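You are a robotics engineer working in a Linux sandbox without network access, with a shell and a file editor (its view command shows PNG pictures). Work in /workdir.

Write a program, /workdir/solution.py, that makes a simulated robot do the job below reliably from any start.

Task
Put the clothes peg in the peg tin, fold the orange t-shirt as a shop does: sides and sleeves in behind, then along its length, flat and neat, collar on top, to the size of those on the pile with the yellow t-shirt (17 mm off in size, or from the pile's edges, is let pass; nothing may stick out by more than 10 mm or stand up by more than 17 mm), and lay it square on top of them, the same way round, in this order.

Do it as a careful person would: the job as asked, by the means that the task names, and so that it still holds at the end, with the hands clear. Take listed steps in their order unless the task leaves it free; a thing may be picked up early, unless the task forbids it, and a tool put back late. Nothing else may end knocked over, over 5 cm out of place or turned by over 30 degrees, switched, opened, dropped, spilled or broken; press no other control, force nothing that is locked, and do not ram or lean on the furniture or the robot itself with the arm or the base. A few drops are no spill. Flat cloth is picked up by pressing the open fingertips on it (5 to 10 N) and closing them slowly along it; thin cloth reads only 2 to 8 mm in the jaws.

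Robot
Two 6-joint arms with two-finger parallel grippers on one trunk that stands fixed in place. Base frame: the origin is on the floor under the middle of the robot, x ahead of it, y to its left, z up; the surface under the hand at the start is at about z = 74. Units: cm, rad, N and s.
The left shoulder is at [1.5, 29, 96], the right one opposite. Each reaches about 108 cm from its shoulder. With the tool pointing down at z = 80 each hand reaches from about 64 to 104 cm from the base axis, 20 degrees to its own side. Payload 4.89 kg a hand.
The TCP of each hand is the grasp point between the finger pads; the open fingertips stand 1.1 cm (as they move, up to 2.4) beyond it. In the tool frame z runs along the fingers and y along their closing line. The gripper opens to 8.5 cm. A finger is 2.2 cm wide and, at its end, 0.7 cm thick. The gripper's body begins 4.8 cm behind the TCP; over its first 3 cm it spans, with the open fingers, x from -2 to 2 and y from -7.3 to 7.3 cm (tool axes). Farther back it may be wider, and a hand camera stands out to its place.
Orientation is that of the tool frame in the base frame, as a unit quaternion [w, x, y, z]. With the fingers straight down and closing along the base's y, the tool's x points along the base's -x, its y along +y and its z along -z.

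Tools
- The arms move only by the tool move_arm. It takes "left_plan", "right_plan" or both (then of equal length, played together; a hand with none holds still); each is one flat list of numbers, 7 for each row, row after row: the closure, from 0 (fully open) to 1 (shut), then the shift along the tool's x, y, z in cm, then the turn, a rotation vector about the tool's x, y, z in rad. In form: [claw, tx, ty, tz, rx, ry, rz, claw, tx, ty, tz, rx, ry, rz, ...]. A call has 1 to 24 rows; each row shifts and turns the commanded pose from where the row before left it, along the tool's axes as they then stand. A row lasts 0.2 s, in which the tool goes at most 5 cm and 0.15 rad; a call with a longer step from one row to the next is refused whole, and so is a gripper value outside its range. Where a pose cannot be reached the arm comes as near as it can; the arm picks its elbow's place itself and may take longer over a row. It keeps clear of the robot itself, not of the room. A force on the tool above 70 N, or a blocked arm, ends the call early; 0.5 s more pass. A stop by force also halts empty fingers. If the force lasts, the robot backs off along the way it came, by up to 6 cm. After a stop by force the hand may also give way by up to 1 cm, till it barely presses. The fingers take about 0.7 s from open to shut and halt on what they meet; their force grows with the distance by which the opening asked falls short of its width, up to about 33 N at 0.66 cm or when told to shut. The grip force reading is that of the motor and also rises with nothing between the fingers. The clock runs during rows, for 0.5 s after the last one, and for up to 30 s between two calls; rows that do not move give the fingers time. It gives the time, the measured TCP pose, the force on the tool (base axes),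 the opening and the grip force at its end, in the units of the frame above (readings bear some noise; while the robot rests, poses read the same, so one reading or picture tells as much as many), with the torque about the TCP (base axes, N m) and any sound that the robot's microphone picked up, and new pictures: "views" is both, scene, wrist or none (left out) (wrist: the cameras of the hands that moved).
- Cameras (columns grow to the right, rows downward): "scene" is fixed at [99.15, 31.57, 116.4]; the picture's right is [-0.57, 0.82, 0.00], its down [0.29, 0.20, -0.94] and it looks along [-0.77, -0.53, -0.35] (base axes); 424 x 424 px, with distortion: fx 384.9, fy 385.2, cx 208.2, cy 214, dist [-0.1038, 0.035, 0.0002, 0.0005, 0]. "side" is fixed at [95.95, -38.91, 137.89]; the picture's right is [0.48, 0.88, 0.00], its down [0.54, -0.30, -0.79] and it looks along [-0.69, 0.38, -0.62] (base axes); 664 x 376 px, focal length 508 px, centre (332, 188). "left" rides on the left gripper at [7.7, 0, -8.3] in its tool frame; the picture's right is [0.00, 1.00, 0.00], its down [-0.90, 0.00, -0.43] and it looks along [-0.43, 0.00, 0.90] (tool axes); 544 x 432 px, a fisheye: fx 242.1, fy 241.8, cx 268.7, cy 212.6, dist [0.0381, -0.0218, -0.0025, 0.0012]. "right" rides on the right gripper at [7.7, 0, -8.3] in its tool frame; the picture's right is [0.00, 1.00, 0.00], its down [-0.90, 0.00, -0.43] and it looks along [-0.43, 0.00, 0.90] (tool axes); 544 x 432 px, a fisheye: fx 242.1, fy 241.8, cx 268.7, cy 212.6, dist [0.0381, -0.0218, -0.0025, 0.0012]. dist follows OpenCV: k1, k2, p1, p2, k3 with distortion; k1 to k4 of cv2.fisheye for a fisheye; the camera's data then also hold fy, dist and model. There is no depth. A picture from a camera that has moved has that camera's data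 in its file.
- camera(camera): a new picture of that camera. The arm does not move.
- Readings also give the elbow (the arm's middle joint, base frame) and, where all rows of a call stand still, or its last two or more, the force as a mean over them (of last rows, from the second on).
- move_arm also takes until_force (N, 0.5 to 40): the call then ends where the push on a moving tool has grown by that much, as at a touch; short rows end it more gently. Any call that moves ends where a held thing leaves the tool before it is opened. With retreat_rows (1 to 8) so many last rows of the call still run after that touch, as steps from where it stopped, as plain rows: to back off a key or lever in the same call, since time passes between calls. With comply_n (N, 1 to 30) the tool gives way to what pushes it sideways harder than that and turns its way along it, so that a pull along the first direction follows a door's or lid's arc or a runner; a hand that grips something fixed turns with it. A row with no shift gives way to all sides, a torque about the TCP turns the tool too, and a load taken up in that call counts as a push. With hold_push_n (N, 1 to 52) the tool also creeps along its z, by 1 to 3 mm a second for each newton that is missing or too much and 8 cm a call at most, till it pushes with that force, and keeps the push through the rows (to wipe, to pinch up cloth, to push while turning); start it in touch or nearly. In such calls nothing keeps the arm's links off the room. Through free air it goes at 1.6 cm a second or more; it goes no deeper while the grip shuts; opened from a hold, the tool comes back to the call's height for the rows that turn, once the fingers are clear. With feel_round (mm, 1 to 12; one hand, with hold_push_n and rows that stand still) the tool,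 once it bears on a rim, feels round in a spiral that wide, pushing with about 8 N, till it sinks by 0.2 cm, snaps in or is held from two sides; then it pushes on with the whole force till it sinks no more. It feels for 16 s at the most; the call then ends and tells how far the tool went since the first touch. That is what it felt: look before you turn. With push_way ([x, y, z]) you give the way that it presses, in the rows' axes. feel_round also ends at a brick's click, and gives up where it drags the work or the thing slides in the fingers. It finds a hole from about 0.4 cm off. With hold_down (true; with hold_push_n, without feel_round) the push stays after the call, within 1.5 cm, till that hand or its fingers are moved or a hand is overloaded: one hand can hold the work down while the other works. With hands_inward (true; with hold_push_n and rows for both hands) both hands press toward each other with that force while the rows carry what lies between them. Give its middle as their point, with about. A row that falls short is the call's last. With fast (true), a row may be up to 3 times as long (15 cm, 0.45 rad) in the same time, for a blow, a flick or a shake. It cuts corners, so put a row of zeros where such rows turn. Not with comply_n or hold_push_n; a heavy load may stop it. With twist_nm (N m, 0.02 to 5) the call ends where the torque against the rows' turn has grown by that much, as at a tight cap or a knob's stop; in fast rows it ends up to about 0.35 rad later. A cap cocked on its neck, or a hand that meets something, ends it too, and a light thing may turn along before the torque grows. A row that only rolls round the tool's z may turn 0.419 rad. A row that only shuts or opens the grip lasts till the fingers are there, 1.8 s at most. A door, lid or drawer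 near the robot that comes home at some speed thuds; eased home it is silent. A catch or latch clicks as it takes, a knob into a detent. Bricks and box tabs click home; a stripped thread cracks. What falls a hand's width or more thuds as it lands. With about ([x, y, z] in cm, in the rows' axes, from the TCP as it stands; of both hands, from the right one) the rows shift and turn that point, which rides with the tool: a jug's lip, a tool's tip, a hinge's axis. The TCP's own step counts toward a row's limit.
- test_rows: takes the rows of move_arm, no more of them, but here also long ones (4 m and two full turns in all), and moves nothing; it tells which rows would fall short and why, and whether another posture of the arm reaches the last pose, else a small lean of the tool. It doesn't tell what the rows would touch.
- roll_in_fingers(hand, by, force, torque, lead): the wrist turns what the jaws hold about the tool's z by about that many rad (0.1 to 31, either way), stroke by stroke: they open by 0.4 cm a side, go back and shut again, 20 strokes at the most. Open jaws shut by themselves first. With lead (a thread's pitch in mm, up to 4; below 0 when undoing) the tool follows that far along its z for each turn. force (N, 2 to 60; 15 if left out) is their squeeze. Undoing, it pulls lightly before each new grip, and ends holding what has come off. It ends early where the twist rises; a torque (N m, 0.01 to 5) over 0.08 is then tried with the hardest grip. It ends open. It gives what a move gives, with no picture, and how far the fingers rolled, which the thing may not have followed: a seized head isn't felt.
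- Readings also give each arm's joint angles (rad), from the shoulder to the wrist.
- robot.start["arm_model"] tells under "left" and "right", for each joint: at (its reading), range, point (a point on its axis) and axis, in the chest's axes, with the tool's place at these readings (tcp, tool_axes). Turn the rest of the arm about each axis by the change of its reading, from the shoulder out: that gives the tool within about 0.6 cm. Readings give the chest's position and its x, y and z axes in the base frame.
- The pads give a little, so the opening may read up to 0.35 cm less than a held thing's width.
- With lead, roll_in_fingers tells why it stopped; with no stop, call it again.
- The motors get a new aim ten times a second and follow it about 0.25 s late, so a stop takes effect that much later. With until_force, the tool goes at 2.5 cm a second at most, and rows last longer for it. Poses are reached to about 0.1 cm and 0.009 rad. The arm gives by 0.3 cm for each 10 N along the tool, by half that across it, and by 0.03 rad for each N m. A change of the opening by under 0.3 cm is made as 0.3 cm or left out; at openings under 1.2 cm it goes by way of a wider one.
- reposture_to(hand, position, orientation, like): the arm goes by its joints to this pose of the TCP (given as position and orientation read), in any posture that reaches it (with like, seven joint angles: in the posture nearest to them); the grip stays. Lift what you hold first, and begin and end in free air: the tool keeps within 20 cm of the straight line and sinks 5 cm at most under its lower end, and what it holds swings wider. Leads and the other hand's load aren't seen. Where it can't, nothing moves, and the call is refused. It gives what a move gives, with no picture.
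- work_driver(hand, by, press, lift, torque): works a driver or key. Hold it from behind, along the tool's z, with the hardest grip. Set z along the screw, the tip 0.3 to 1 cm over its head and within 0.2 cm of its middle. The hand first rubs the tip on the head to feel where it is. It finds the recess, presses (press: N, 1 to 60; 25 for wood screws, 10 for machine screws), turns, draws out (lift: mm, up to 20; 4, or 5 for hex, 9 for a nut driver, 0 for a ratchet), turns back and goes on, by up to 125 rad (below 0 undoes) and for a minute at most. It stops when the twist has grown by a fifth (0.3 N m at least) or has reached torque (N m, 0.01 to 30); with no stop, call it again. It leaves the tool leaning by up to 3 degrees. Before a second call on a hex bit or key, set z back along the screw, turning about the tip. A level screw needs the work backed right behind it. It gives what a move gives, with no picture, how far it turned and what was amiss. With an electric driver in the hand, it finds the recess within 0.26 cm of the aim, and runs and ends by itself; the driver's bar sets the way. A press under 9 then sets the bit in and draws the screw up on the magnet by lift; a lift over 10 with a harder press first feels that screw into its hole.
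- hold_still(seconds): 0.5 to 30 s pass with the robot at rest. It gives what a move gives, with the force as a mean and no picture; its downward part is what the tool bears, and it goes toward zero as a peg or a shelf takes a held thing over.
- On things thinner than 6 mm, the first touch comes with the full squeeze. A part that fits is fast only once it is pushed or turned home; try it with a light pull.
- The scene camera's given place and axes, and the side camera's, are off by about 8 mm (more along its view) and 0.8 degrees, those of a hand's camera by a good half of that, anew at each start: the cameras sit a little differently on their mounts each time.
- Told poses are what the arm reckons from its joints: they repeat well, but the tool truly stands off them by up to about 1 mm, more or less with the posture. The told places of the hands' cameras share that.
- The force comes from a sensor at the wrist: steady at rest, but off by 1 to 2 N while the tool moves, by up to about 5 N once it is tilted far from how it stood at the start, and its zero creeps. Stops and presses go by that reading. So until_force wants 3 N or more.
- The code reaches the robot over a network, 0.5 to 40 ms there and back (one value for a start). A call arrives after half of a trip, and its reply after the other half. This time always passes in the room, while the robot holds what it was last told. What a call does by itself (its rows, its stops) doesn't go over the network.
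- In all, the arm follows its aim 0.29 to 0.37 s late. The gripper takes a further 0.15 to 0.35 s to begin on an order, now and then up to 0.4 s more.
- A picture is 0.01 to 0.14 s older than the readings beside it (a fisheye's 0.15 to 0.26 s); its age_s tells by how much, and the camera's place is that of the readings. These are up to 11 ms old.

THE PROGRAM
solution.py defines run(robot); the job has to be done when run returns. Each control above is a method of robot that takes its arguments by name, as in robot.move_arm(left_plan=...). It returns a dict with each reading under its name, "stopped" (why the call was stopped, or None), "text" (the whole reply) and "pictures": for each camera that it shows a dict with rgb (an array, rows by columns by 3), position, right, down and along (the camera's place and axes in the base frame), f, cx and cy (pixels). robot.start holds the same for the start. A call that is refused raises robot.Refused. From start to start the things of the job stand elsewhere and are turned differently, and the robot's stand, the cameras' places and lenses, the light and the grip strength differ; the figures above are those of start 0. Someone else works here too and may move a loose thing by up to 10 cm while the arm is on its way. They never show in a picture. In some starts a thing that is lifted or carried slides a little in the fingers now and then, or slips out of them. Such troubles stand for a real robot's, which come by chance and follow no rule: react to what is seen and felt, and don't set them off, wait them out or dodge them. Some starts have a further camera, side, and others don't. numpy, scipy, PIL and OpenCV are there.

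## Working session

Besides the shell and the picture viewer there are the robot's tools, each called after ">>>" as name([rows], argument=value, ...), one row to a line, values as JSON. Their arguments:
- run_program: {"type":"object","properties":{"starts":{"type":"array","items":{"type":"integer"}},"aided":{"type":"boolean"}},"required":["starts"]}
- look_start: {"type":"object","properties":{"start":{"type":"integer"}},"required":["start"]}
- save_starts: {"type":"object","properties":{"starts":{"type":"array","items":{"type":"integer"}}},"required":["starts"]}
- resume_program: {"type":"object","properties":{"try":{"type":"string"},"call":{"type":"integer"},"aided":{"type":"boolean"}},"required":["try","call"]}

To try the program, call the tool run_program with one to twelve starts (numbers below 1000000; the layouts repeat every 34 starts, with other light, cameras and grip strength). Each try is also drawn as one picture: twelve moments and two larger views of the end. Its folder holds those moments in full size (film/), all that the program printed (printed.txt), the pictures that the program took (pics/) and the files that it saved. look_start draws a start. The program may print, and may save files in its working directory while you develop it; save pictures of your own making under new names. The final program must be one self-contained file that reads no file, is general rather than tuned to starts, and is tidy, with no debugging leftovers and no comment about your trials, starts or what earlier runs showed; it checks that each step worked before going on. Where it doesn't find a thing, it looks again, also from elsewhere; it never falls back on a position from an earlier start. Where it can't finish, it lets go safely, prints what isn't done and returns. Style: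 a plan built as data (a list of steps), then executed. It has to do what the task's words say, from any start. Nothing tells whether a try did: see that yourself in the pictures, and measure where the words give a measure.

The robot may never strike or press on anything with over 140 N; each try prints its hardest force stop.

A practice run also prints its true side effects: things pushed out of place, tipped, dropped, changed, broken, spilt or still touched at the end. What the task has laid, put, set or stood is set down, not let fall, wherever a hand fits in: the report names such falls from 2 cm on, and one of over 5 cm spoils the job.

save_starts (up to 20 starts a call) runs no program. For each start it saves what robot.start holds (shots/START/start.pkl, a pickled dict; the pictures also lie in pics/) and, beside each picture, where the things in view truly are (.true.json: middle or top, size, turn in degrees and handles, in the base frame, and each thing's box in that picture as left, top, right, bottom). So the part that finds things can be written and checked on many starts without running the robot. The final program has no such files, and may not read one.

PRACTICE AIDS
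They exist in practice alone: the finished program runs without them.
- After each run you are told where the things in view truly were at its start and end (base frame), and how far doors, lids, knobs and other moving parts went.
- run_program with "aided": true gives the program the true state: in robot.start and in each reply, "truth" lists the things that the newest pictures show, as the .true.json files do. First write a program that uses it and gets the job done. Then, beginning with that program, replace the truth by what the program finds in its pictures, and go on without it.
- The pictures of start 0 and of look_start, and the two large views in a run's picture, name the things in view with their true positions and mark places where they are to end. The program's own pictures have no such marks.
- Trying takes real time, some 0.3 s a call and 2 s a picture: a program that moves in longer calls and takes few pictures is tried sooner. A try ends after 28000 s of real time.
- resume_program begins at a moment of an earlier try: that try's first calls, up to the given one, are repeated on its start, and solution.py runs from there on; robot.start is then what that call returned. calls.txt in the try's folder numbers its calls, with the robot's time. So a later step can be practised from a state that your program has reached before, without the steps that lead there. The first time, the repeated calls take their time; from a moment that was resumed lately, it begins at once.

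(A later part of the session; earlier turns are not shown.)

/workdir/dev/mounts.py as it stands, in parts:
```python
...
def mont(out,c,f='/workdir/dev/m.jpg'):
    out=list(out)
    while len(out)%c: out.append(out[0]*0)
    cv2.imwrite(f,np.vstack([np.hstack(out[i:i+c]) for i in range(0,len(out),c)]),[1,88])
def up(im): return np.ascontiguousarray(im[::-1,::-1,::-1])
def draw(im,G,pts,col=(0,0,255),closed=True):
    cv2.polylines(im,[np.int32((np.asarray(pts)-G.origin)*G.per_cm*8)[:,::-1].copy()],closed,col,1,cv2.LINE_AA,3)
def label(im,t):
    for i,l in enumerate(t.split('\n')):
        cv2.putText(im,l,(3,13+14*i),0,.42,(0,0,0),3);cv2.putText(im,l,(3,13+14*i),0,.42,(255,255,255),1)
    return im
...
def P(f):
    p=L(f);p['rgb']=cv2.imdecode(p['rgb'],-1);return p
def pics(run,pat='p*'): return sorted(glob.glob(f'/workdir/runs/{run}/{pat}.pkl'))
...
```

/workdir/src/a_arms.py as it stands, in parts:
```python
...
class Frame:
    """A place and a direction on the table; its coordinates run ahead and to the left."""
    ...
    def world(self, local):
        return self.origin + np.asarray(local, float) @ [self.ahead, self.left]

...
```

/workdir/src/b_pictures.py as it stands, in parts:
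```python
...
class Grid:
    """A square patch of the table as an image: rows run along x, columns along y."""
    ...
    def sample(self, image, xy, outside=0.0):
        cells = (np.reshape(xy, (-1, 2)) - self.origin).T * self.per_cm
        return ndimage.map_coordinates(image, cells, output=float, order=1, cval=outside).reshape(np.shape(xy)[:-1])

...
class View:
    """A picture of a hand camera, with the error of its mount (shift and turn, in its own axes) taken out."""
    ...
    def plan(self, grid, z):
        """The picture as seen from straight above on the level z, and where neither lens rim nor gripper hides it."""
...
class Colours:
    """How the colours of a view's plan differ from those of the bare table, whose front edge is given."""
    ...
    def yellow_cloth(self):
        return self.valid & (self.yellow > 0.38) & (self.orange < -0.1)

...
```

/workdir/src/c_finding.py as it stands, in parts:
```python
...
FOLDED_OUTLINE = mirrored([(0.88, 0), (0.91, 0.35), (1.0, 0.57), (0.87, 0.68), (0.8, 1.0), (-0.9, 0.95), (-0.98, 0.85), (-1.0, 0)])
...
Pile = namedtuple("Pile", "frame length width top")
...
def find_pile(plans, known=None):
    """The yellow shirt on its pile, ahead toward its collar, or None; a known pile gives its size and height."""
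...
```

```bash
cd /workdir && cat src/b_pictures.py src/e_table.py src/d_handling.py
```

```text
# ---------------------------------------------------------------- pictures

class Grid:
    """A square patch of the table as an image: rows run along x, columns along y."""

    def __init__(self, centre, radius, per_cm):
        self.origin = np.asarray(centre, float)[:2] - radius
        self.per_cm = per_cm
        self.size = int(2 * radius * per_cm) + 1
        self.places = self.xy(np.moveaxis(np.indices((self.size, self.size)), 0, -1))

    def xy(self, cells):
        return self.origin + np.asarray(cells, float) / self.per_cm

    def sample(self, image, xy, outside=0.0):
        cells = (np.reshape(xy, (-1, 2)) - self.origin).T * self.per_cm
        return ndimage.map_coordinates(image, cells, output=float, order=1, cval=outside).reshape(np.shape(xy)[:-1])

    def morphed(self, mask, operation, cm):
        side = 2 * int(round(cm * self.per_cm)) + 1
        return cv2.morphologyEx(mask.astype(np.uint8), operation, cv2.getStructuringElement(cv2.MORPH_ELLIPSE, (side, side))) > 0

    def opened(self, mask, cm):
        return self.morphed(mask, cv2.MORPH_OPEN, cm)

    def grown(self, mask, cm):
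        return self.morphed(mask, cv2.MORPH_DILATE, cm)

    def usual(self, image, cm):
        """The median of what lies within so many cm."""
        coarse = ndimage.median_filter(image[::self.per_cm, ::self.per_cm], 2 * int(cm) + 1)
        return cv2.resize(coarse, image.shape)

    def depth(self, mask):
        """The distance to the mask's outline, above zero inside it."""
        return (ndimage.distance_transform_edt(mask) - ndimage.distance_transform_edt(~mask) + 0.5 - mask) / self.per_cm

    def area(self, mask):
        return mask.sum() / self.per_cm ** 2

    def blobs(self, mask, least):
        """The connected parts of at least so many square cm, with their holes filled."""
        labels, _ = ndimage.label(mask)
        sizes = np.bincount(labels.ravel())[1:]
        return [ndimage.binary_fill_holes(labels == i + 1) for i in np.flatnonzero(sizes >= least * self.per_cm ** 2)]

    def outline(self, mask):
        """The mask's outline, anticlockwise."""
        contours, _ = cv2.findContours(mask.astype(np.uint8), cv2.RETR_EXTERNAL, cv2.CHAIN_APPROX_NONE)
        return self.xy(max(contours, key=len)[:, 0, ::-1])


class View:
    """A picture of a hand camera, with the error of its mount (shift and turn, in its own axes) taken out."""

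    def __init__(self, picture, mount, opening=FULL_OPENING):
        self.picture, self.opening = picture, opening
        told = np.array([picture["right"], picture["down"], picture["along"]], float).T
        self.position = np.array(picture["position"]) + told @ mount[:3]
        self.axes = told @ turned(mount[3:])

    def plan(self, grid, z):
        """The picture as seen from straight above on the level z, and where neither lens rim nor gripper hides it."""
        p, k = self.picture, self.picture["dist"]
        x, y, depth = np.moveaxis((np.insert(grid.places, 2, z, 2) - self.position) @ self.axes, -1, 0)
        radius = np.hypot(x, y) + 1e-9
        angle = np.minimum(np.arctan2(radius, depth), 1.5)
        scale = angle * np.polyval([k[3], k[2], k[1], k[0], 1.0], angle ** 2) / radius
        right, down = np.float32(p["f"] * x * scale), np.float32(p["fy"] * y * scale)
        image = cv2.remap(p["rgb"], right + np.float32(p["cx"]), down + np.float32(p["cy"]), cv2.INTER_LINEAR)
        aside = np.abs(right)
        fingers = (down > 26) & (aside > 8.6 * self.opening if self.opening > 2 else (aside < 65) | (down > 45 + 0.55 * aside))
        return image, (np.hypot(right, down) < 262) & (down > 2 - p["cy"]) & (down < 135) & ~fingers

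    def onto(self, points, z):
        """Where the rays through points meet the level z."""
        rays = points - self.position
        return self.position[:2] + rays[..., :2] * (z - self.position[2]) / rays[..., 2:]


def grain_matches(grid, first, second):
    """Spots of the table's grain in two plans: where each shows them, and how sharply in each direction."""
    (a, a_valid), (b, b_valid) = first, second
    half, search = int(3.5 * grid.per_cm), int(2.2 * grid.per_cm)
    rim = half + search
    usable = ndimage.minimum_filter(a_valid & b_valid, 2 * half + 1)
    for r, c in itertools.product(range(rim, grid.size - rim, half), repeat=2):
        if not usable[r, c]:
            continue
        score = cv2.matchTemplate(b[r - rim:r + rim + 1, c - rim:c + rim + 1],
                                  a[r - half:r + half + 1, c - half:c + half + 1], cv2.TM_CCOEFF_NORMED)
        i, j = np.unravel_index(score.argmax(), score.shape)
        if score[i, j] < 0.55 or min(i, j) == 0 or max(i, j) == 2 * search:
            continue
        s = score[i - 1:i + 2, j - 1:j + 2].astype(float)
        twist = (s[0, 2] + s[2, 0] - s[0, 0] - s[2, 2]) / 4
        bend = np.array([[2 * s[1, 1] - s[0, 1] - s[2, 1], twist], [twist, 2 * s[1, 1] - s[1, 0] - s[1, 2]]])
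        if np.linalg.eigvalsh(bend)[0] > 0.002:
            fine = np.linalg.solve(bend, [s[2, 1] - s[0, 1], s[1, 2] - s[1, 0]]) / 2
            yield grid.xy((r, c)), grid.xy(fine + (r + i - search, c + j - search)), np.linalg.cholesky(bend).T


def calibrated_mounts(pictures, centre):
    """The errors of both hand cameras' mounts that make their (hand, picture) of the table agree."""
    grid = Grid(centre, 38, 4)
    views, plans = [View(picture, np.zeros(6)) for _, picture in pictures], []
    for view in views:
        image, valid = view.plan(grid, TABLE)
        grey = np.log(image.astype(np.float32).mean(2) + 8)
        detail = cv2.GaussianBlur(grey, (0, 0), 0.8) - cv2.GaussianBlur(grey, (0, 0), 4)
        steep = norm(grid.places - view.position[:2]) < 1.1 * (view.position[2] - TABLE)
        plans.append((np.clip(detail, -0.05, 0.05), valid & steep))
    pairs = []
    for pair in itertools.combinations(range(len(views)), 2):
        found = [np.array(part) for part in zip(*grain_matches(grid, plans[pair[0]], plans[pair[1]]))]
        if found:
            rays = [(np.insert(xy, 2, TABLE, 1) - views[k].position) @ views[k].axes for k, xy in zip(pair, found)]
            pairs.append((pair, rays, found[2]))

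    def misfit(values):
        mounts = dict(zip(HANDS, values.reshape(2, 6)))
        trial = [View(picture, mounts[hand]) for hand, picture in pictures]
        parts = [0.02 * values / np.tile([0.5, 0.5, 0.5, 0.01, 0.01, 0.01], 2)]
        for pair, rays, weight in pairs:
            a, b = (trial[k].onto(trial[k].position + ray @ trial[k].axes.T, TABLE) for k, ray in zip(pair, rays))
            parts.append(np.einsum("nij,nj->ni", weight, a - b).ravel())
        return np.concatenate(parts)

    values = np.zeros(12)
    for scale in (0.2, 0.06, 0.02):
        values = optimize.least_squares(misfit, values, loss="cauchy", f_scale=scale, x_scale="jac", max_nfev=25).x
    return dict(zip(HANDS, values.reshape(2, 6)))


def tints(image):
    """Redness, yellowness and brightness, on a logarithmic scale."""
    red, green, blue = np.moveaxis(np.log(cv2.GaussianBlur(image.astype(np.float32), (0, 0), 0.7) + 6), -1, 0)
    return np.stack([red - green, green - blue, green], -1)


class Colours:
    """How the colours of a view's plan differ from those of the bare table, whose front edge is given."""

    def __init__(self, view, edge, grid, z):
        wide = Grid(view.position, 32, 1)
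        image, valid = view.plan(wide, TABLE)
        tint = tints(image)[valid & (edge.local(wide.places)[..., 0] > 1)]
        wood = tint[(np.abs(tint[:, :2] - (0.13, 0.33)) < (0.23, 0.33)).all(1) & (tint[:, 2] > 3.8)]
        image, self.valid = view.plan(grid, z)
        reference = np.median(wood, 0) if len(wood) > 50 else (0.15, 0.3, 5.0)
        self.red, self.yellow, self.light = np.moveaxis(tints(image) - reference, -1, 0)
        self.orange = np.minimum(self.red - 0.5 * self.yellow, self.red + 0.05)
        self.on_table = edge.local(grid.places)[..., 0] > 0.3
        self.view, self.edge, self.grid, self.z = view, edge, grid, z

    def cloth(self):
        """All that is orange, even where glare pales it; its blurred rim counts from half of the strength nearby."""
        faint = self.valid & (self.orange > np.where(self.on_table, 0.065, 0.2))
        nearby = ndimage.maximum_filter(self.orange, int(1.6 * self.grid.per_cm))
        rim = self.grid.grown(self.grid.opened(~faint, 0.6), 0.5)
        return self.grid.opened(faint & ~(rim & (self.orange < 0.45 * nearby)), 0.2)

    def yellow_cloth(self):
        return self.valid & (self.yellow > 0.38) & (self.orange < -0.1)

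    def green(self):
        return self.valid & (self.red < -0.33) & (self.yellow > -0.45) & (self.yellow > 0.6 * self.red)

    def white_or_blue(self):
        return self.valid & (self.red < 0.08) & (self.yellow < -0.08)

    def bare(self):
        return (self.red > -0.22) & (self.yellow < 0.42) & (self.light > -1.35) & (self.orange < 0.17)

    def plain(self):
        """What has the table's colour and does not stand out from its surroundings."""
        layers = ((self.red, 0.1), (self.yellow, 0.13), (self.light, 0.45))
        return np.all([np.abs(layer - self.grid.usual(layer, 5)) < most for layer, most in layers], 0) & self.bare()


def height_map(views, grid, levels):
    """For each place, the level at which two views of the cloth's weave agree best."""
    def blurred(image, cm):
        return cv2.GaussianBlur(image, (0, 0), cm * grid.per_cm)

    def weave(view, z):
        grey = np.log(view.plan(grid, z)[0].astype(np.float32).mean(2) + 8)
        detail = blurred(grey, 0.08) - blurred(grey, 0.5)
        return detail / np.sqrt(blurred(detail ** 2, 0.5) + 1e-5)

    return levels[np.argmax([blurred(weave(views[0], z) * weave(views[1], z), 0.9) for z in levels], 0)]


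# ---------------------------------------------------------------- the work table

AHEAD, ASIDE = (1, 0), (0, 1)

# One of the hands has to get to the point, and to pinch there along closing unless that is None.
Task = namedtuple("Task", "hands point closing")
# Both hands have to get, at once, so far ahead, so far to their sides and so high over the table.
Hold = namedtuple("Hold", "ahead aside height closing", defaults=[None])


def can_hold(frame, holds):
    cameras_outward = {hand: pointing_down(-90 * SIDE[hand]) for hand in HANDS}
    try:
        return all(bar_poses(frame.moved(hold.ahead), TABLE + hold.height, hold.aside, cameras_outward, 5.0, give=0)
                   for hold in holds)
    except Trouble:
        return False


class Bench:
    """The arms with their cameras, and what they have found out about the table."""

    def __init__(self, robot):
        self.arms = Arms(robot)
        self.mounts = {hand: np.zeros(6) for hand in HANDS}
        self.shirt = np.mean([self.arms.tip(hand)[:2] for hand in HANDS], 0)   # where it was last seen or laid
        self.edge = Frame(self.shirt - (22, 0), 0)
        self.peg = self.tin = self.pile = None
        self.pile_home = None                                                  # where the pile stood, if it had to be moved
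        self.axis = None                                                       # the shirt's frame, once it lies flat
        self.area = self.free = None                                           # a grid, and where it shows nothing in the way
        self.refuge = self.shirt, 10                                           # where to set down what is held, and from how high
        self.last_look = None, None

    def view(self, hand):
        return View(self.arms.picture(hand), self.mounts[hand], self.arms.width(hand))

    def colours(self, view, grid, z):
        return Colours(view, self.edge, grid, z)

    def parked(self, hand, target):
        """A pose off to the hand's own side, out of the other's way and view."""
        y = SIDE[hand] * max(SIDE[hand] * target[1] + 42, 16)
        return reachable(hand, at((np.clip(target[0] - 10, 48, 62), y), TABLE + 30), pointing_down(-15 * SIDE[hand]))

    def look(self, hand, target, height=48, yaw=0, opening=FULL_OPENING, park=True):
        """A view from so high over the target, or from as near to that as the arm gets."""
        if park and norm(self.arms.tip(OTHER[hand])[:2] - self.arms.tip(hand)[:2]) < 25:
            self.arms.travel({each: self.parked(each, self.arms.tip(hand)[:2] + (0, -20 * SIDE[each])) for each in HANDS})
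        outward = outward_of(hand, target)
        for back in sorted(range(-30, 70, 3), key=abs):
            axes = leaned(pointing_down(yaw), np.degrees(np.arctan2(back, height)), outward)
            tip = at(target - back * outward - 0.15 * height * heading(yaw), TABLE + height) - axes @ CAMERA
            arm = posture(hand, tip, axes)
            if arm.spare > 1.8 and arm.room > 33 and abs(arm.roll) < 165:
                break
        else:
            raise Trouble(f"the {hand} camera does not get over {np.round(target)}")
        goals = {hand: (tip, axes, opening)}
        if park:
            goals[OTHER[hand]] = self.parked(OTHER[hand], target)
        self.arms.travel(goals, rest=1)
        return self.view(hand)

    def nearer_hand(self, xy):
        return min(HANDS, key=lambda hand: norm(xy - SHOULDER[hand][:2]))

    def search(self, finder, near, what, height=48, hand=None):
        """What a finder makes of a view near a place; where it finds nothing, it gets views from elsewhere."""
        for offset, yaw in (((0, 0), 0), ((0, 0), 70), ((0, 16), 0), ((0, -16), 0), ((14, 0), 0), ((-10, 0), -70)):
            target = near + offset
            found = finder(self.look(hand or self.nearer_hand(target), target, height, yaw))
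            if found is not None:
                return found
            height, hand = 48, None
        raise Trouble(f"the {what} is not to be seen")

    def see_shirt(self, z=TABLE + 0.4):
        """The whole of the shirt's silhouette on a level; a new view is taken unless the arms stand as at the last one."""
        def finder(view):
            colours = self.colours(view, Grid(self.shirt, 40, 5), z)
            shape = find_shirt(colours, self.shirt)
            if shape is not None:
                self.shirt = shape.centre
                if not (colours.grid.grown(shape.mask, 0.6) & ~colours.valid).any():
                    self.last_look = self.arms.reading, view
                    return shape
            return None

        reading, view = self.last_look
        hand = "right" if z < TABLE + 3 else None
        return reading is self.arms.reading and finder(view) or self.search(finder, self.shirt, "orange shirt", 50, hand)

    def pile_in(self, view):
        return find_pile([self.colours(view, Grid(self.pile.frame.origin, 32, 6), self.pile.top - 0.8)], self.pile)

    def see_pile(self):
        self.pile = self.search(self.pile_in, self.pile.frame.origin, "pile", 42)

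    def clearance(self, xy):
        """How far places are from the pile and the tin."""
        things = ((self.pile.frame, half_size(self.pile)), (self.tin, TIN_SIDE / 2))
        return np.min([(np.abs(frame.local(xy)) - half).max(-1) for frame, half in things], 0)

    def map_table(self, views):
        """Notes where most views show the table bare, but for the things of the job."""
        self.area = Grid(self.edge.world((25, -5)), 70, 2)
        seen, taken = np.zeros((2, self.area.size, self.area.size))
        for view in views:
            colours = self.colours(view, self.area, TABLE)
            steep = norm(self.area.places - view.position[:2]) < 1.25 * (view.position[2] - TABLE)
            shown = steep & colours.on_table & ~self.area.grown(~colours.valid, 1)
            shirt = find_shirt(colours, self.shirt)
            seen += shown
            taken += shown & ~colours.plain() & (shirt is None or ~self.area.grown(shirt.mask, 3))
        self.free = (seen > 0) & ~self.area.opened(taken > 0.45 * seen, 0.3)
        self.free |= (self.clearance(self.area.places) < 2.6) | (norm(self.area.places - self.peg.origin) < 7)

    def room_for(self, footprint, tasks, holds, angles, edge_gaps, brushed=()):
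        """The frame in which the hands work best and a footprint lies best on the bare table.

        The footprint, and what the cloth brushes on its way there, are given by their left halves."""
        def filled(half):
            return np.vstack([spaced(half, 4) * (1, share) for share in np.linspace(-1, 1, 9)])

        footprint, swept = filled(footprint), np.vstack([filled(footprint), filled(brushed or footprint)])
        tasks = tasks + [Task([hand], (hold.ahead, SIDE[hand] * hold.aside), hold.closing) for hold in holds for hand in HANDS]
        places = self.area.places
        room = self.area.depth(self.free & (self.clearance(places) > 0) | (self.edge.local(places)[..., 0] < 1))
        origins = self.edge.world(list(itertools.product(range(-8, 30), range(-50, 30))))
        costs = np.zeros((len(angles), len(origins)))
        for cost, angle in zip(costs, angles):
            turn = Frame((0, 0), self.edge.angle + angle)
            points = origins[:, None] + turn.world(footprint)
            gaps = self.edge.local(points)[..., 0].min(1)
            cost += 2 * np.maximum(0, 3 - self.area.sample(room, origins[:, None] + turn.world(swept)).min(1)) ** 3
            cost += 1.5 * (gaps - np.clip(gaps, *edge_gaps)) ** 2 + 0.0006 * (angle - angles[0]) ** 2
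            cost += 0.001 * norm(points.mean(1) - self.shirt) ** 2
            for hands, point, closing in tasks:
                line = None if closing is None else turn.world(closing)
                lean = np.min([strain(hand, origins + turn.world(point), line) for hand in hands], 0)
                cost += lean ** 2 + 40 * np.maximum(0, lean - 3.6) ** 2
        for _ in range(200):
            i, j = np.unravel_index(costs.argmin(), costs.shape)
            frame = Frame(origins[j], self.edge.angle + angles[i])
            if can_hold(frame, holds):
                self.refuge = frame.world(footprint.mean(0)), 48
                return frame
            costs[i, norm(origins - origins[j]) < 2.1] = np.inf
        raise Trouble("there is no room for the shirt within reach")


# ---------------------------------------------------------------- handling cloth

# One fingertip stands on the cloth at the anchor; the other comes from outward of it and sweeps the cloth's end up to it.
# Of the poses in which the hand can do so, those nearer to a yaw and to a swing of the fingers are preferred.
Bite = namedtuple("Bite", "anchor outward yaw swing", defaults=[(0, 0)])


def ways_to_bite(hand, bite):
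    """Efforts, tool axes and balls of the easiest poses in reach whose fingertips are level and close about along outward."""
    leans, efforts, axes = np.arange(-40, 41, 4), [], []
    for swerve, flip in itertools.product(range(-40, 41, 8), (90, -90)):
        yaw = bearing(bite.outward) + flip
        efforts.extend((leans - heading(yaw) @ bite.swing) ** 2 / 20 + swerve ** 2 / 10 + 0.1 * abs(wrap(yaw - bite.yaw)))
        axes.extend(leaned(pointing_down(yaw + swerve), leans, heading(yaw + swerve)))
    efforts, axes = np.array(efforts), np.array(axes)
    arm = posture(hand, at(bite.anchor + 1.5 * bite.outward, TABLE + 3.5), axes)
    ways = np.flatnonzero((arm.spare >= 1.6) & (np.abs(arm.roll) < 155) & (arm.room > 31))
    if not len(ways):
        raise Trouble(f"the {hand} hand cannot pinch at {np.round(bite.anchor)}")
    ways = ways[np.argsort(efforts[ways])[:200]]
    return efforts[ways], axes[ways], arm.balls[ways]


def easiest_axes(bites):
    """For each hand, the tool axes for its bite; two hands keep clear of each other."""
    efforts, axes, balls = zip(*(ways_to_bite(hand, bite) for hand, bite in bites.items()))
    chosen = [0]
    if len(bites) == 2:
        both = np.where([gap(left, balls[1]) > 1.8 for left in balls[0]], efforts[0][:, None] + efforts[1], np.inf)
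        if np.isinf(both.min()):
            raise Trouble("the hands are in each other's way")
        chosen = np.unravel_index(both.argmin(), both.shape)
    return {hand: ways[index] for hand, ways, index in zip(bites, axes, chosen)}


def sweep_up(arms, bites, axes, opening, thickness, push):
    """Presses the open fingertips on the cloth and closes them along it."""
    spots, sweeps = {}, {}
    for hand, bite in bites.items():
        closing, pointing = axes[hand][:2, 1], axes[hand][:2, 2]
        sweeps[hand] = closing * np.sign(closing @ bite.outward)
        spots[hand] = at(bite.anchor + sweeps[hand] * opening / 2 + unit(pointing) * min(0.8, 3 * norm(pointing)),
                         TABLE + thickness + 1.1 * norm(pointing))
    arms.travel({hand: (*reachable(hand, spots[hand] + 7 * UP, axes[hand]), opening) for hand in bites})
    arms.move({hand: [(spots[hand] + 3.5 * UP, axes[hand])] for hand in bites}, rest=1)
    unloaded = {hand: arms.force(hand)[2] for hand in bites}
    arms.move({hand: [(spots[hand] - 0.1 * UP,)] for hand in bites}, step=0.5, until_force=6)
    for _ in range(16):
        felt = {hand: arms.force(hand)[2] - unloaded[hand] for hand in bites}
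        if all(abs(force - push) < 1.8 for force in felt.values()):
            break
        arms.move({hand: [(arms.tip(hand) + UP * (-0.25 if force < 1 else min((force - push) / 28, 0.5)),)]
                   for hand, force in felt.items()}, rest=1)
    rise = 0.02 * opening + 0.006 * opening ** 2   # the fingertips reach farther as they close
    widths = [*np.linspace(opening, 1.3, max(2, round(opening / 0.8)))[1:], 0.0]
    arms.move({hand: [(arms.tip(hand) + (1 - width / opening) * at(-sweeps[hand] * (opening - 0.3) / 2, rise), None, width)
                      for width in widths] for hand in bites}, rest=3)


def pinch(arms, bites, opening, thickness=0.2):
    """Takes the cloth; a hand that closes on nothing tries once more, wider and firmer."""
    axes = easiest_axes(bites)
    sweep_up(arms, bites, axes, opening, thickness, 4.5)
    again = {hand: bite._replace(anchor=bite.anchor - 0.5 * bite.outward) for hand, bite in bites.items() if not arms.holds(hand)}
    if again:
        let_go(arms, dict.fromkeys(again, (0, 0)))
        sweep_up(arms, again, axes, opening + 1.2, thickness, 6.5)
    if not all(map(arms.holds, bites)):
        let_go(arms, {hand: 1.5 * bite.outward for hand, bite in bites.items()})
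        raise Missed("the fingers did not get the cloth")


def check_held(arms, hands):
    for hand in hands:
        if not arms.holds(hand):
            raise Trouble(f"the cloth has slipped from the {hand} hand")


def let_go(arms, brushes, opening=2.6, rise=0.0):
    """Opens the fingers and takes them away, first by a level brush that lays the pinched end of the cloth down."""
    starts = {hand: arms.tip(hand) + UP * abs(arms.axes(hand)[2, 1]) * opening / 2 for hand in brushes}
    arms.move({hand: [(starts[hand], None, opening)] for hand in brushes})
    arms.move({hand: [reachable(hand, starts[hand] + at(brush, z - norm(arms.axes(hand)[:2, 2])), arms.axes(hand))
                      for z in (rise, 7)] for hand, brush in brushes.items()}, step=3)


def bar_poses(frame, z, half, grips, clear=2.2, **leeway):
    """The poses of both hands at the ends of a level bar, from their axes in its frame; they point inward as far as the arms need."""
    for inward in range(0, 37, 3):
        poses = [reachable(hand, at(frame.world((0, SIDE[hand] * half)), z),
                           leaned(yawed(grips[hand], frame.angle), inward, -SIDE[hand] * frame.left), **leeway)
                 for hand in HANDS]
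        if gap(*(posture(hand, *pose).balls for hand, pose in zip(HANDS, poses))) > clear:
            return poses
    raise Trouble("the hands are in each other's way")


class Span:
    """Both hands as they hold the cloth: the two ends of a level bar, which is moved by a frame on its middle.

    On a rigid bar the hands keep their slant along it, so that they do not skew what hangs from them."""

    def __init__(self, arms, rigid=False):
        left, right = (arms.tip(hand)[:2] for hand in HANDS)
        self.arms, self.z, self.rigid = arms, arms.tip("left")[2], rigid
        self.frame = Frame((left + right) / 2, bearing(left - right) - 90)
        self.half = norm(left - right) / 2
        self.grips = {hand: yawed(arms.axes(hand) if rigid else pointing_down(yaw_of(arms.axes(hand))), -self.frame.angle)
                      for hand in HANDS}

    def move(self, stations, **options):
        """Goes through a list of (frame, height), turning by small steps."""
        path = []
        for frame, z in stations:
            turn = wrap(frame.angle - self.frame.angle)
            for share in np.linspace(0, 1, int(abs(turn) / 15) + 2)[1:]:
                between = Frame(self.frame.origin + share * (frame.origin - self.frame.origin), self.frame.angle + share * turn)
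                path.append(bar_poses(between, self.z + share * (z - self.z), self.half, self.grips,
                                      stiff=between.left if self.rigid else None))
            self.frame, self.z = frame, z
        self.arms.move(dict(zip(HANDS, zip(*path))), **options)
        check_held(self.arms, HANDS)

    def tauten(self, most, pull=1.2):
        """Takes the hands apart till the cloth between them pulls, or to a half spacing of most."""
        def tension():
            self.move([(self.frame, self.z)], rest=2)
            return (self.arms.force("right") - self.arms.force("left"))[:2] @ self.frame.left / 2

        slack = tension()
        while self.half < most:
            self.half += 0.3
            if tension() - slack > pull:
                break
```

```bash
cd /workdir && cat dev/tail.py dev/x21.py dev/mounts.py dev/hangq.py; ls runs/053_start544 | head -80; cat runs/053_start544/printed.txt | head -60
```

```text
# ================= dev harness
import os, pickle, time, sys, traceback
LOG=open('log.txt','a',buffering=1)
def log(*a): print(*a,file=LOG)
def variant(tag):
    os.makedirs('/tmp/var',exist_ok=True)
    for i in range(99):
        try: os.mkdir(f'/tmp/var/{tag}{i}'); return i
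        except FileExistsError: pass
def r1(x,n=1): return np.round(np.asarray(x,float),n).tolist()
def fmt(x):
    if isinstance(x,Frame): return f'F({r1(x.origin)},{x.angle:.1f})'
    if isinstance(x,Pile): return f'P({fmt(x.frame)},{r1(x[1:])})'
    if isinstance(x,Shape): return f'S({r1(x.centre)},{x.grid.area(x.mask):.0f}{",UP" if x.face_up else ""})'
    if isinstance(x,Bite): return f'B({r1(x.anchor)},out{bearing(x.outward):.0f})'
    if isinstance(x,np.ndarray) and x.shape==(3,3): return f'yaw{yaw_of(x):.0f},lean{np.degrees(np.arccos(min(1,-x[2,2]))):.0f}'
    if isinstance(x,np.ndarray): return str(r1(x,2)) if x.size<13 else ''
    if isinstance(x,dict): return '{'+' '.join(f'{k[0]}:{fmt(v)}' for k,v in x.items())+'}'
    if isinstance(x,(tuple,list)): return '('+' '.join(map(fmt,x))+')' if len(x)<5 else ''
    if isinstance(x,(float,np.floating)): return f'{x:.2f}'
    if isinstance(x,(str,int,bool,np.bool_,type(None))): return str(x)
    return ''
class Spy:
    def __init__(s,r): s.r=r; s.start=r.start; s.Refused=r.Refused; s.n=0; s.last=r.start; s.truth={}; s.note(r.start); s.k=0; s.stack=[]; s.bench=None
    def note(s,r):
        for t in r.get('truth') or []:
            if 'centre' in t: s.truth[t['name']]=t
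        if 'left_position' in r: s.last=r
    def __getattr__(s,name):
        def f(**kw):
            r=getattr(s.r,name)(**kw); s.note(r)
            if name!='test_rows': s.n+=1
            for l in r['text'].split('\n'):
                if l.startswith('stopped'): l=l[:60]+str(r['left_force'])+str(r['right_force'])+str(r['left_position'])+str(r['right_position'])
                if l and not l.startswith(('clock','left_','right_','chest','left joints','right joints','pictures','stops so far')) and name!='camera': log('TXT',s.n,l[:200])
            if name=='camera':
                p=dict(r['pictures'][kw['camera']]); s.k+=1; tag='-'.join(x[:11] for x in s.stack[:2]); f=f"p{s.k:02d}_{tag}_{kw['camera'][0]}"
                p['truth']=dict(s.truth); p['reading']={k:v for k,v in s.last.items() if k not in('pictures','text','truth','arm_model')}
                b=s.bench;p['mount']=b.mounts.get(kw['camera']);p['edge']=(b.edge.origin,b.edge.angle);p['shirt']=b.shirt;p['pile']=b.pile and pack(b.pile);p['axis']=b.axis and (b.axis.origin,b.axis.angle)
                p['rgb']=cv2.imencode('.png',p['rgb'])[1];pickle.dump(p,open(f+'.pkl','wb'));log('  '*len(s.stack),'pic',f)
            return r
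        return f
    def show(s):
        r=s.last;t=s.truth.get('orange t-shirt')
        return ' '.join(f"{h[0]}:z{r[h+'_position'][2]-2.4:.1f} w{r[h+'_gripper_width']}" for h in HANDS)+(f" T{t['own_corners']} n{t['neck']} top{t['top_z']} o{t['lies_open']}".replace(', ',',') if t else '')
SPY=None
def traced(f,quiet=False):
    def g(*a,**k):
        if not quiet: log('  '*len(SPY.stack)+f'[{SPY.n}] {SPY.last["clock"]}s',f.__name__,*[x for x in map(fmt,a) if x]);SPY.stack.append(f.__name__)
        try: r=f(*a,**k)
        except Trouble as e: log('  '*len(SPY.stack),'TROUBLE in',f.__name__,e);raise
        finally:
            if not quiet: SPY.stack.pop()
        if quiet: log('  '*len(SPY.stack),f.__name__,'->',fmt(r))
        elif f.__name__ in('pinch','let_go'): log('  '*len(SPY.stack),'   ',SPY.show())
        elif f.__name__=='tauten': log('  '*len(SPY.stack),'    half',round(a[0].half,2))
        return r
    g.__name__=f.__name__;g.__doc__=f.__doc__;return g
def trace(robot):
    global SPY
    SPY=Spy(robot);G=globals()
    if G.get('_traced'): return SPY
    G['_traced']=1
    for n in LOUD:
        if n in G: G[n]=traced(G[n])
    for n in QUIET:
        if n in G: G[n]=traced(G[n],True)
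    Span.tauten=traced(Span.tauten);Bench.room_for=traced(Bench.room_for,True);Bench.see_shirt=traced(Bench.see_shirt,True)
    init=Bench.__init__
    def init2(s,r): init(s,r);SPY.bench=s
    Bench.__init__=init2
    return SPY
LOUD='survey put_peg_in_tin take_peg spread_shirt stretch_out lay_by_hem swap_hem fold_side fold_sleeve fold_over fold_length lay_on_pile pat_flat pinch let_go set_down relief slide_pile drag_pile push_pile draw_pile_near put_pile_back'.split()
QUIET='calibrated_mounts find_edge find_tin find_peg find_pile find_flat_shirt peg_is_in_tin loose_end straightened easiest_axes half_widths folded_in has_pile_size on_pile_within pile_is_home shortfall'.split()
def pack(v):
    if isinstance(v,Frame): return ('F',v.origin,v.angle)
    if isinstance(v,Pile): return ('P',pack(v.frame),*v[1:])
    if isinstance(v,Grid): return ('G',v.origin+70)
    return ('V',v)
def unpack(v):
    return Frame(*v[1:]) if v[0]=='F' else Pile(unpack(v[1]),*v[2:]) if v[0]=='P' else Grid(v[1],70,2) if v[0]=='G' else v[1]
def snapshot(b,i):
    pickle.dump({k:pack(v) for k,v in vars(b).items() if k not in('arms','last_look')},open(f'state{SPY.n:03d}_{i}.st','wb'))
def restore(b,f):
    for k,v in pickle.load(open(f,'rb')).items(): setattr(b,k,unpack(v))
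RUN=run;PLAN0=list(PLAN)
def again(f):
    if f is None: return None
    return partial(globals()[f.func.__name__],**f.keywords) if isinstance(f,partial) else globals()[f.__name__]
def play(robot,state=None,stop=None,end=True,most=None):
    """the real executor, traced; state = 'run/stateNNN_i' resumes at step i"""
    spy=trace(robot);first=int(state.split('_')[-1]) if state else 0;skip=set(range(first));log(time.time())
    def wrapped(i,st):
        def act(b):
            if i==0 and state: restore(b,f'/workdir/runs/{state}.st')
            if i in skip: return
            log(f'== {i} {st.aim}');snapshot(b,i);again(st.action)(b)
        def chk(b):
            if i in skip: skip.discard(i);return True
            return again(st.check)(b) if st.check else True
        return st._replace(action=act,check=chk,remedies=st.remedies if most is None else [r for r in st.remedies if r!=SPREAD])
    PLAN[:]=[wrapped(i,st) for i,st in enumerate(PLAN0)][:stop]
    CLEARING_UP[:]=[st._replace(action=again(st.action),check=again(st.check)) for st in CLEARING_UP]
    RUN(spy);b=spy.bench;snapshot(b,99)
    if end and stop is None and b.pile and norm(b.shirt-b.pile.frame.origin)<8: endlook(b)
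    return b
def measure(b,view):
    F=b.pile.frame;s=find_shirt(b.colours(view,Grid(F.origin,22,8),79.4),F.origin);loc=F.local(s.outline)
    H=half_widths(s,F,[-8,-4,0,4,7]);back=[F.local(s.edge(F.world((0,a)),-F.ahead))[0] for a in(6,0,-6)];front=[loc[w*loc[:,1]>0,0].max() for w in(1,-1)]
    m=f"x {loc[:,0].min():.1f}..{loc[:,0].max():.1f} y {loc[:,1].min():.1f}..{loc[:,1].max():.1f} size {np.ptp(loc[:,0]):.1f}x{np.ptp(loc[:,1]):.1f}"
    print(m);log('MEASURE',m,'| L',r1(H[:,0]),'R',r1(H[:,1]),'back',r1(back),'front',r1(front))
def sidelook(b,c,h,ang,d=26,z=81.5):
    ax=leaned(pointing_down(ang),45,heading(ang));tip=at(c-d*heading(ang),z)-ax@CAMERA
    b.arms.travel({h:(*(tip+12*UP,ax),8.5),OTHER[h]:b.parked(OTHER[h],c)});b.arms.move({h:[(tip,)]},rest=1);b.view(h);b.arms.move({h:[(tip+12*UP,)]})
def endlook(b,side=False):
    SPY.stack=['end'];c=b.pile.frame;h=b.nearer_hand(c.origin);measure(b,b.last_look[1] if b.last_look[0] is b.arms.reading else b.look(h,c.origin,40,0));q=np.percentile(relief(b)[1],[50,95,99.5]);print('relief',r1(q));log('RELIEF',r1(q))
    if side: sidelook(b,c.origin,'right',90+c.angle)
def resumed(robot,state):
    b=Bench(trace(robot));restore(b,f'/workdir/runs/{state}.st');log(time.time());return b
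def guarded(f):
    def run(robot):
        try: f(robot)
        except Exception as e: log(traceback.format_exc());print('FAILED',repr(e))
        log(time.time())
    return run
def stereo(b,c):
    h=b.nearer_hand(c);SPY.stack=['stereo']
    for o in (-6,6): b.look(h,c+(0,o),27+4*(norm(c-b.pile.frame.origin)<5),0)
    SPY.stack=[]
def cam(b,names=('scene',)):
    for n in names:
        try: b.arms.robot.camera(camera=n)
        except b.arms.robot.Refused: pass
@guarded
def run(robot):
    PLAN0[2]=PLAN0[2]._replace(remedies=[])
    play(robot,most=1)
import sys,time;sys.path.insert(0,'/workdir/dev')
from geo import *
for f in sorted(glob.glob('/workdir/src/*.py')): exec(compile(open(f).read(),f,'exec'))
np.set_printoptions(precision=2,suppress=True,linewidth=200)
def mont(out,c,f='/workdir/dev/m.jpg'):
    out=list(out)
    while len(out)%c: out.append(out[0]*0)
    cv2.imwrite(f,np.vstack([np.hstack(out[i:i+c]) for i in range(0,len(out),c)]),[1,88])
def up(im): return np.ascontiguousarray(im[::-1,::-1,::-1])
def draw(im,G,pts,col=(0,0,255),closed=True):
    cv2.polylines(im,[np.int32((np.asarray(pts)-G.origin)*G.per_cm*8)[:,::-1].copy()],closed,col,1,cv2.LINE_AA,3)
def label(im,t):
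    for i,l in enumerate(t.split('\n')):
        cv2.putText(im,l,(3,13+14*i),0,.42,(0,0,0),3);cv2.putText(im,l,(3,13+14*i),0,.42,(255,255,255),1)
    return im
def L(f): return pickle.load(open(f,'rb'))
def P(f):
    p=L(f);p['rgb']=cv2.imdecode(p['rgb'],-1);return p
def pics(run,pat='p*'): return sorted(glob.glob(f'/workdir/runs/{run}/{pat}.pkl'))
def raw(fs,c=3,k=.6): mont([label(cv2.resize(P(f)['rgb'][:,:,::-1],None,fx=k,fy=k,interpolation=cv2.INTER_AREA),f.split('/')[-2][-6:]+' '+f.split('/')[-1][:-4]) for f in fs],c)
def last_mounts(run):
    M={}
    for f in pics(run): M[f[-5]]=L(f)['mount']
    return M
exec(open('/workdir/dev/mounts.py').read());import re
rows=[]
for d in sum((sorted(glob.glob(f'/workdir/runs/{a}_*')) for a in sys.argv[1:]),[]):
    run=d.split('/')[-1];s=open(d+'/log.txt').read()
    fs=pics(run,'p*lay_on*_l')
    if not fs or '== 9' not in s: continue
    part=s.split('== 9')[-1];after=re.findall(r'pic (p\d+__[rl])\n',part)
    if not after: continue
    p=P(fs[-1]);F=Frame(*p['pile'][1][1:]);V=View(p,p['mount'],0.5);e=[]
    for z in (80,84,88):
        G=Grid(F.world((11,5)),14,8);C=Colours(V,Frame(*p['edge']),G,z);m=max(G.blobs(C.cloth(),3),key=np.sum,default=None)
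        if m is None: break
        loc=F.local(G.places[m]);e.append((np.percentile(loc[:,1],99.7),loc[loc[:,1]>loc[:,1].max()-2.5,0].min(),loc[loc[:,1]>loc[:,1].max()-2.5,0].max()))
    if len(e)<3: continue
    q=P(f'{d}/{after[0]}.pkl');W=View(q,q['mount']);sh=find_shirt(Colours(W,Frame(*q['edge']),Grid(F.origin,22,8),79.4),F.origin);loc=F.local(sh.outline)
    H=half_widths(sh,F,[-8,0,6]);cam=F.local(V.position[:2])
    print(run,'hang',np.array(e)[:,0].round(1),'x',np.array(e)[0,1:].round(1),'cam',cam.round(1),round(V.position[2],1),'final',loc[:,1].max().round(1),H[:,0].round(1),'R',loc[:,1].min().round(1),'x',loc[:,0].min().round(1),loc[:,0].max().round(1))
    rows.append([*np.array(e)[:,0],loc[:,1].max(),*np.array(e)[0,1:],loc[:,0].max()])
rows=np.array(rows)
for i in range(3): print(i,(rows[:,3]-rows[:,i]).mean().round(2),(rows[:,3]-rows[:,i]).std().round(2),rows[:,3].std().round(2))
print(np.corrcoef(rows[:,4:].T))
calls.txt
film
film.png
log.txt
p01_survey_l.pkl
p02_survey_r.pkl
p03_survey_l.pkl
p04_survey_l.pkl
p05_survey_l.pkl
p06_survey_r.pkl
p07_survey_r.pkl
p08_survey_r.pkl
p09_survey_l.pkl
p10_put_peg_in__l.pkl
p11_put_peg_in_-take_peg_l.pkl
p12_put_peg_in_-take_peg_l.pkl
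p13_put_peg_in__l.pkl
p14__l.pkl
p15_spread_shir_r.pkl
p16_spread_shir-stretch_out_l.pkl
p17_spread_shir_r.pkl
p18_spread_shir_r.pkl
p19__r.pkl
p20__r.pkl
p21_fold_sleeve_r.pkl
p22__r.pkl
p23_fold_sleeve_r.pkl
p24__r.pkl
p25__r.pkl
p26_draw_pile_n_l.pkl
p27_draw_pile_n_l.pkl
p28_draw_pile_n_l.pkl
p29_draw_pile_n_r.pkl
p30_draw_pile_n_l.pkl
p31_draw_pile_n_l.pkl
p32_lay_on_pile_r.pkl
p33_lay_on_pile_l.pkl
p34_lay_on_pile_r.pkl
p35__l.pkl
p36_pat_flat-relief_l.pkl
p37_pat_flat-relief_l.pkl
p38_pat_flat-relief_l.pkl
p39_pat_flat-relief_l.pkl
p40__l.pkl
p41_end_l.pkl
p42_end-relief_l.pkl
p43_end-relief_l.pkl
p44_spread_shir_r.pkl
p45_spread_shir-stretch_out_l.pkl
p46_spread_shir_r.pkl
p47_spread_shir-stretch_out_l.pkl
p48_spread_shir_r.pkl
p49_spread_shir-stretch_out_l.pkl
p50_spread_shir_r.pkl
p51_spread_shir-stretch_out_l.pkl
p52_spread_shir_r.pkl
p53_spread_shir_r.pkl
p54_spread_shir-stretch_out_l.pkl
p55_spread_shir_r.pkl
pics
printed.txt
solution.py
state000_0.st
state016_1.st
state034_2.st
state079_3.st
state089_4.st
state101_5.st
state113_6.st
state125_7.st
state135_8.st
state147_9.st
state170_10.st
state198_99.st
Could not have the shirt lie flat and square: the result is not as it should be.
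Not done: have the shirt lie flat and square.
x -13.2..10.6 y -8.2..11.4 size 23.8x19.6
relief [80.8, 81.2, 81.4]
respread 0 the shirt does not get flat
```

```bash
cd /workdir && grep -n "find_pile\|== \|shortfall" runs/053_start544/log.txt | head -40; cat > dev/fp.py <<'E'
exec(open('/workdir/dev/mounts.py').read())
out=[]
for f in sum((pics(*a.split(':')) for a in sys.argv[1:]),[]):
    p=P(f);V=View(p,p['mount'],p['reading'][('left' if f[-5]=='l' else 'right')+'_gripper_width']);pile=Pile(Frame(*p['pile'][1][1:]),*p['pile'][2:])
    G=Grid(pile.frame.origin,32,6);C=Colours(V,Frame(*p['edge']),G,pile.top-0.8)
    im=V.plan(G,pile.top-.8)[0].copy();m=C.yellow_cloth()
    c=G.xy
    cs,_=cv2.findContours(m.astype(np.uint8),cv2.RETR_LIST,cv2.CHAIN_APPROX_NONE);cv2.drawContours(im,cs,-1,(255,0,255),1)
    draw(im,G,pile.frame.world(FOLDED_OUTLINE*np.array(pile[1:3])/2),(0,0,255))
    r=find_pile([C],pile);print(f[-40:],pile[1:],r and (r.frame.origin,r.frame.angle),'y',G.sample(C.yellow,pile.frame.world([(-6,5),(-6,-5),(0,6)])),'o',G.sample(C.orange,pile.frame.world([(-6,5),(-6,-5),(0,6)])))
    out.append(label(up(im),f.split('/')[-1][:12]))
mont(out,4)
E
python3 dev/fp.py '053_start544:p2[6-9]*' '053_start544:p3[013]*' '053_start561:p*lay_on*_l'
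```

```text
2:== 0 find the things on the table
14:   find_pile -> None
16:   find_pile -> P(F([76.4, 3.7],22.6),[21.5, 17.4, 77.9])
19:== 1 put the peg in the tin
36:== 2 spread the shirt face down
71:== 3 fold the right side in
84:== 4 fold the left side in
98:== 5 fold the left sleeve in
112:== 6 fold the right sleeve in
126:== 7 fold the shirt along its length
140:== 8 bring the pile within reach
143:   find_pile -> None
145:   find_pile -> None
147:   find_pile -> None
149:   find_pile -> None
151:   find_pile -> None
153:   find_pile -> P(F([76.6, 3.4],25.1),[21.5, 17.4, 77.9])
154:   shortfall -> [-0.0, -0.0]
155: shortfall -> [-0.0, -0.0]
156:== 9 lay the shirt on the pile
167:   find_pile -> None
175:== 10 have the shirt lie flat and square
/runs/053_start544/p26_draw_pile_n_l.pkl (np.float64(21.489637639087018), np.float64(17.4), np.float64(77.8964729473966)) None y [0.36 0.25 0.65] o [-0.19 -0.09 -0.28]
/runs/053_start544/p27_draw_pile_n_l.pkl (np.float64(21.489637639087018), np.float64(17.4), np.float64(77.8964729473966)) None y [0.3  0.27 0.7 ] o [-0.15 -0.1  -0.29]
/runs/053_start544/p28_draw_pile_n_l.pkl (np.float64(21.489637639087018), np.float64(17.4), np.float64(77.8964729473966)) None y [0.23 0.26 0.38] o [-0.19 -0.09 -0.23]
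/runs/053_start544/p29_draw_pile_n_r.pkl (np.float64(21.489637639087018), np.float64(17.4), np.float64(77.8964729473966)) None y [0.18 0.31 0.47] o [-0.14 -0.1  -0.24]
/runs/053_start544/p30_draw_pile_n_l.pkl (np.float64(21.489637639087018), np.float64(17.4), np.float64(77.8964729473966)) None y [0.21 0.25 0.65] o [-0.18 -0.1  -0.29]
/runs/053_start544/p31_draw_pile_n_l.pkl (np.float64(21.489637639087018), np.float64(17.4), np.float64(77.8964729473966)) (array([76.6 ,  3.45]), np.float64(25.132352392770287)) y [0.48 0.32 0.43] o [-0.23 -0.12 -0.25]
/runs/053_start544/p33_lay_on_pile_l.pkl (np.float64(21.488558231682106), np.float64(17.399579929909507), np.float64(77.89579380076795)) None y [-0.    0.2   0.45] o [-0.12 -0.05 -0.23]
/runs/053_start561/p27_lay_on_pile_l.pkl (np.float64(21.535679286197684), np.float64(17.40386680934146), np.float64(77.90536773316641)) None y [0.39 0.12 0.66] o [-0.15 -0.06 -0.25]
```

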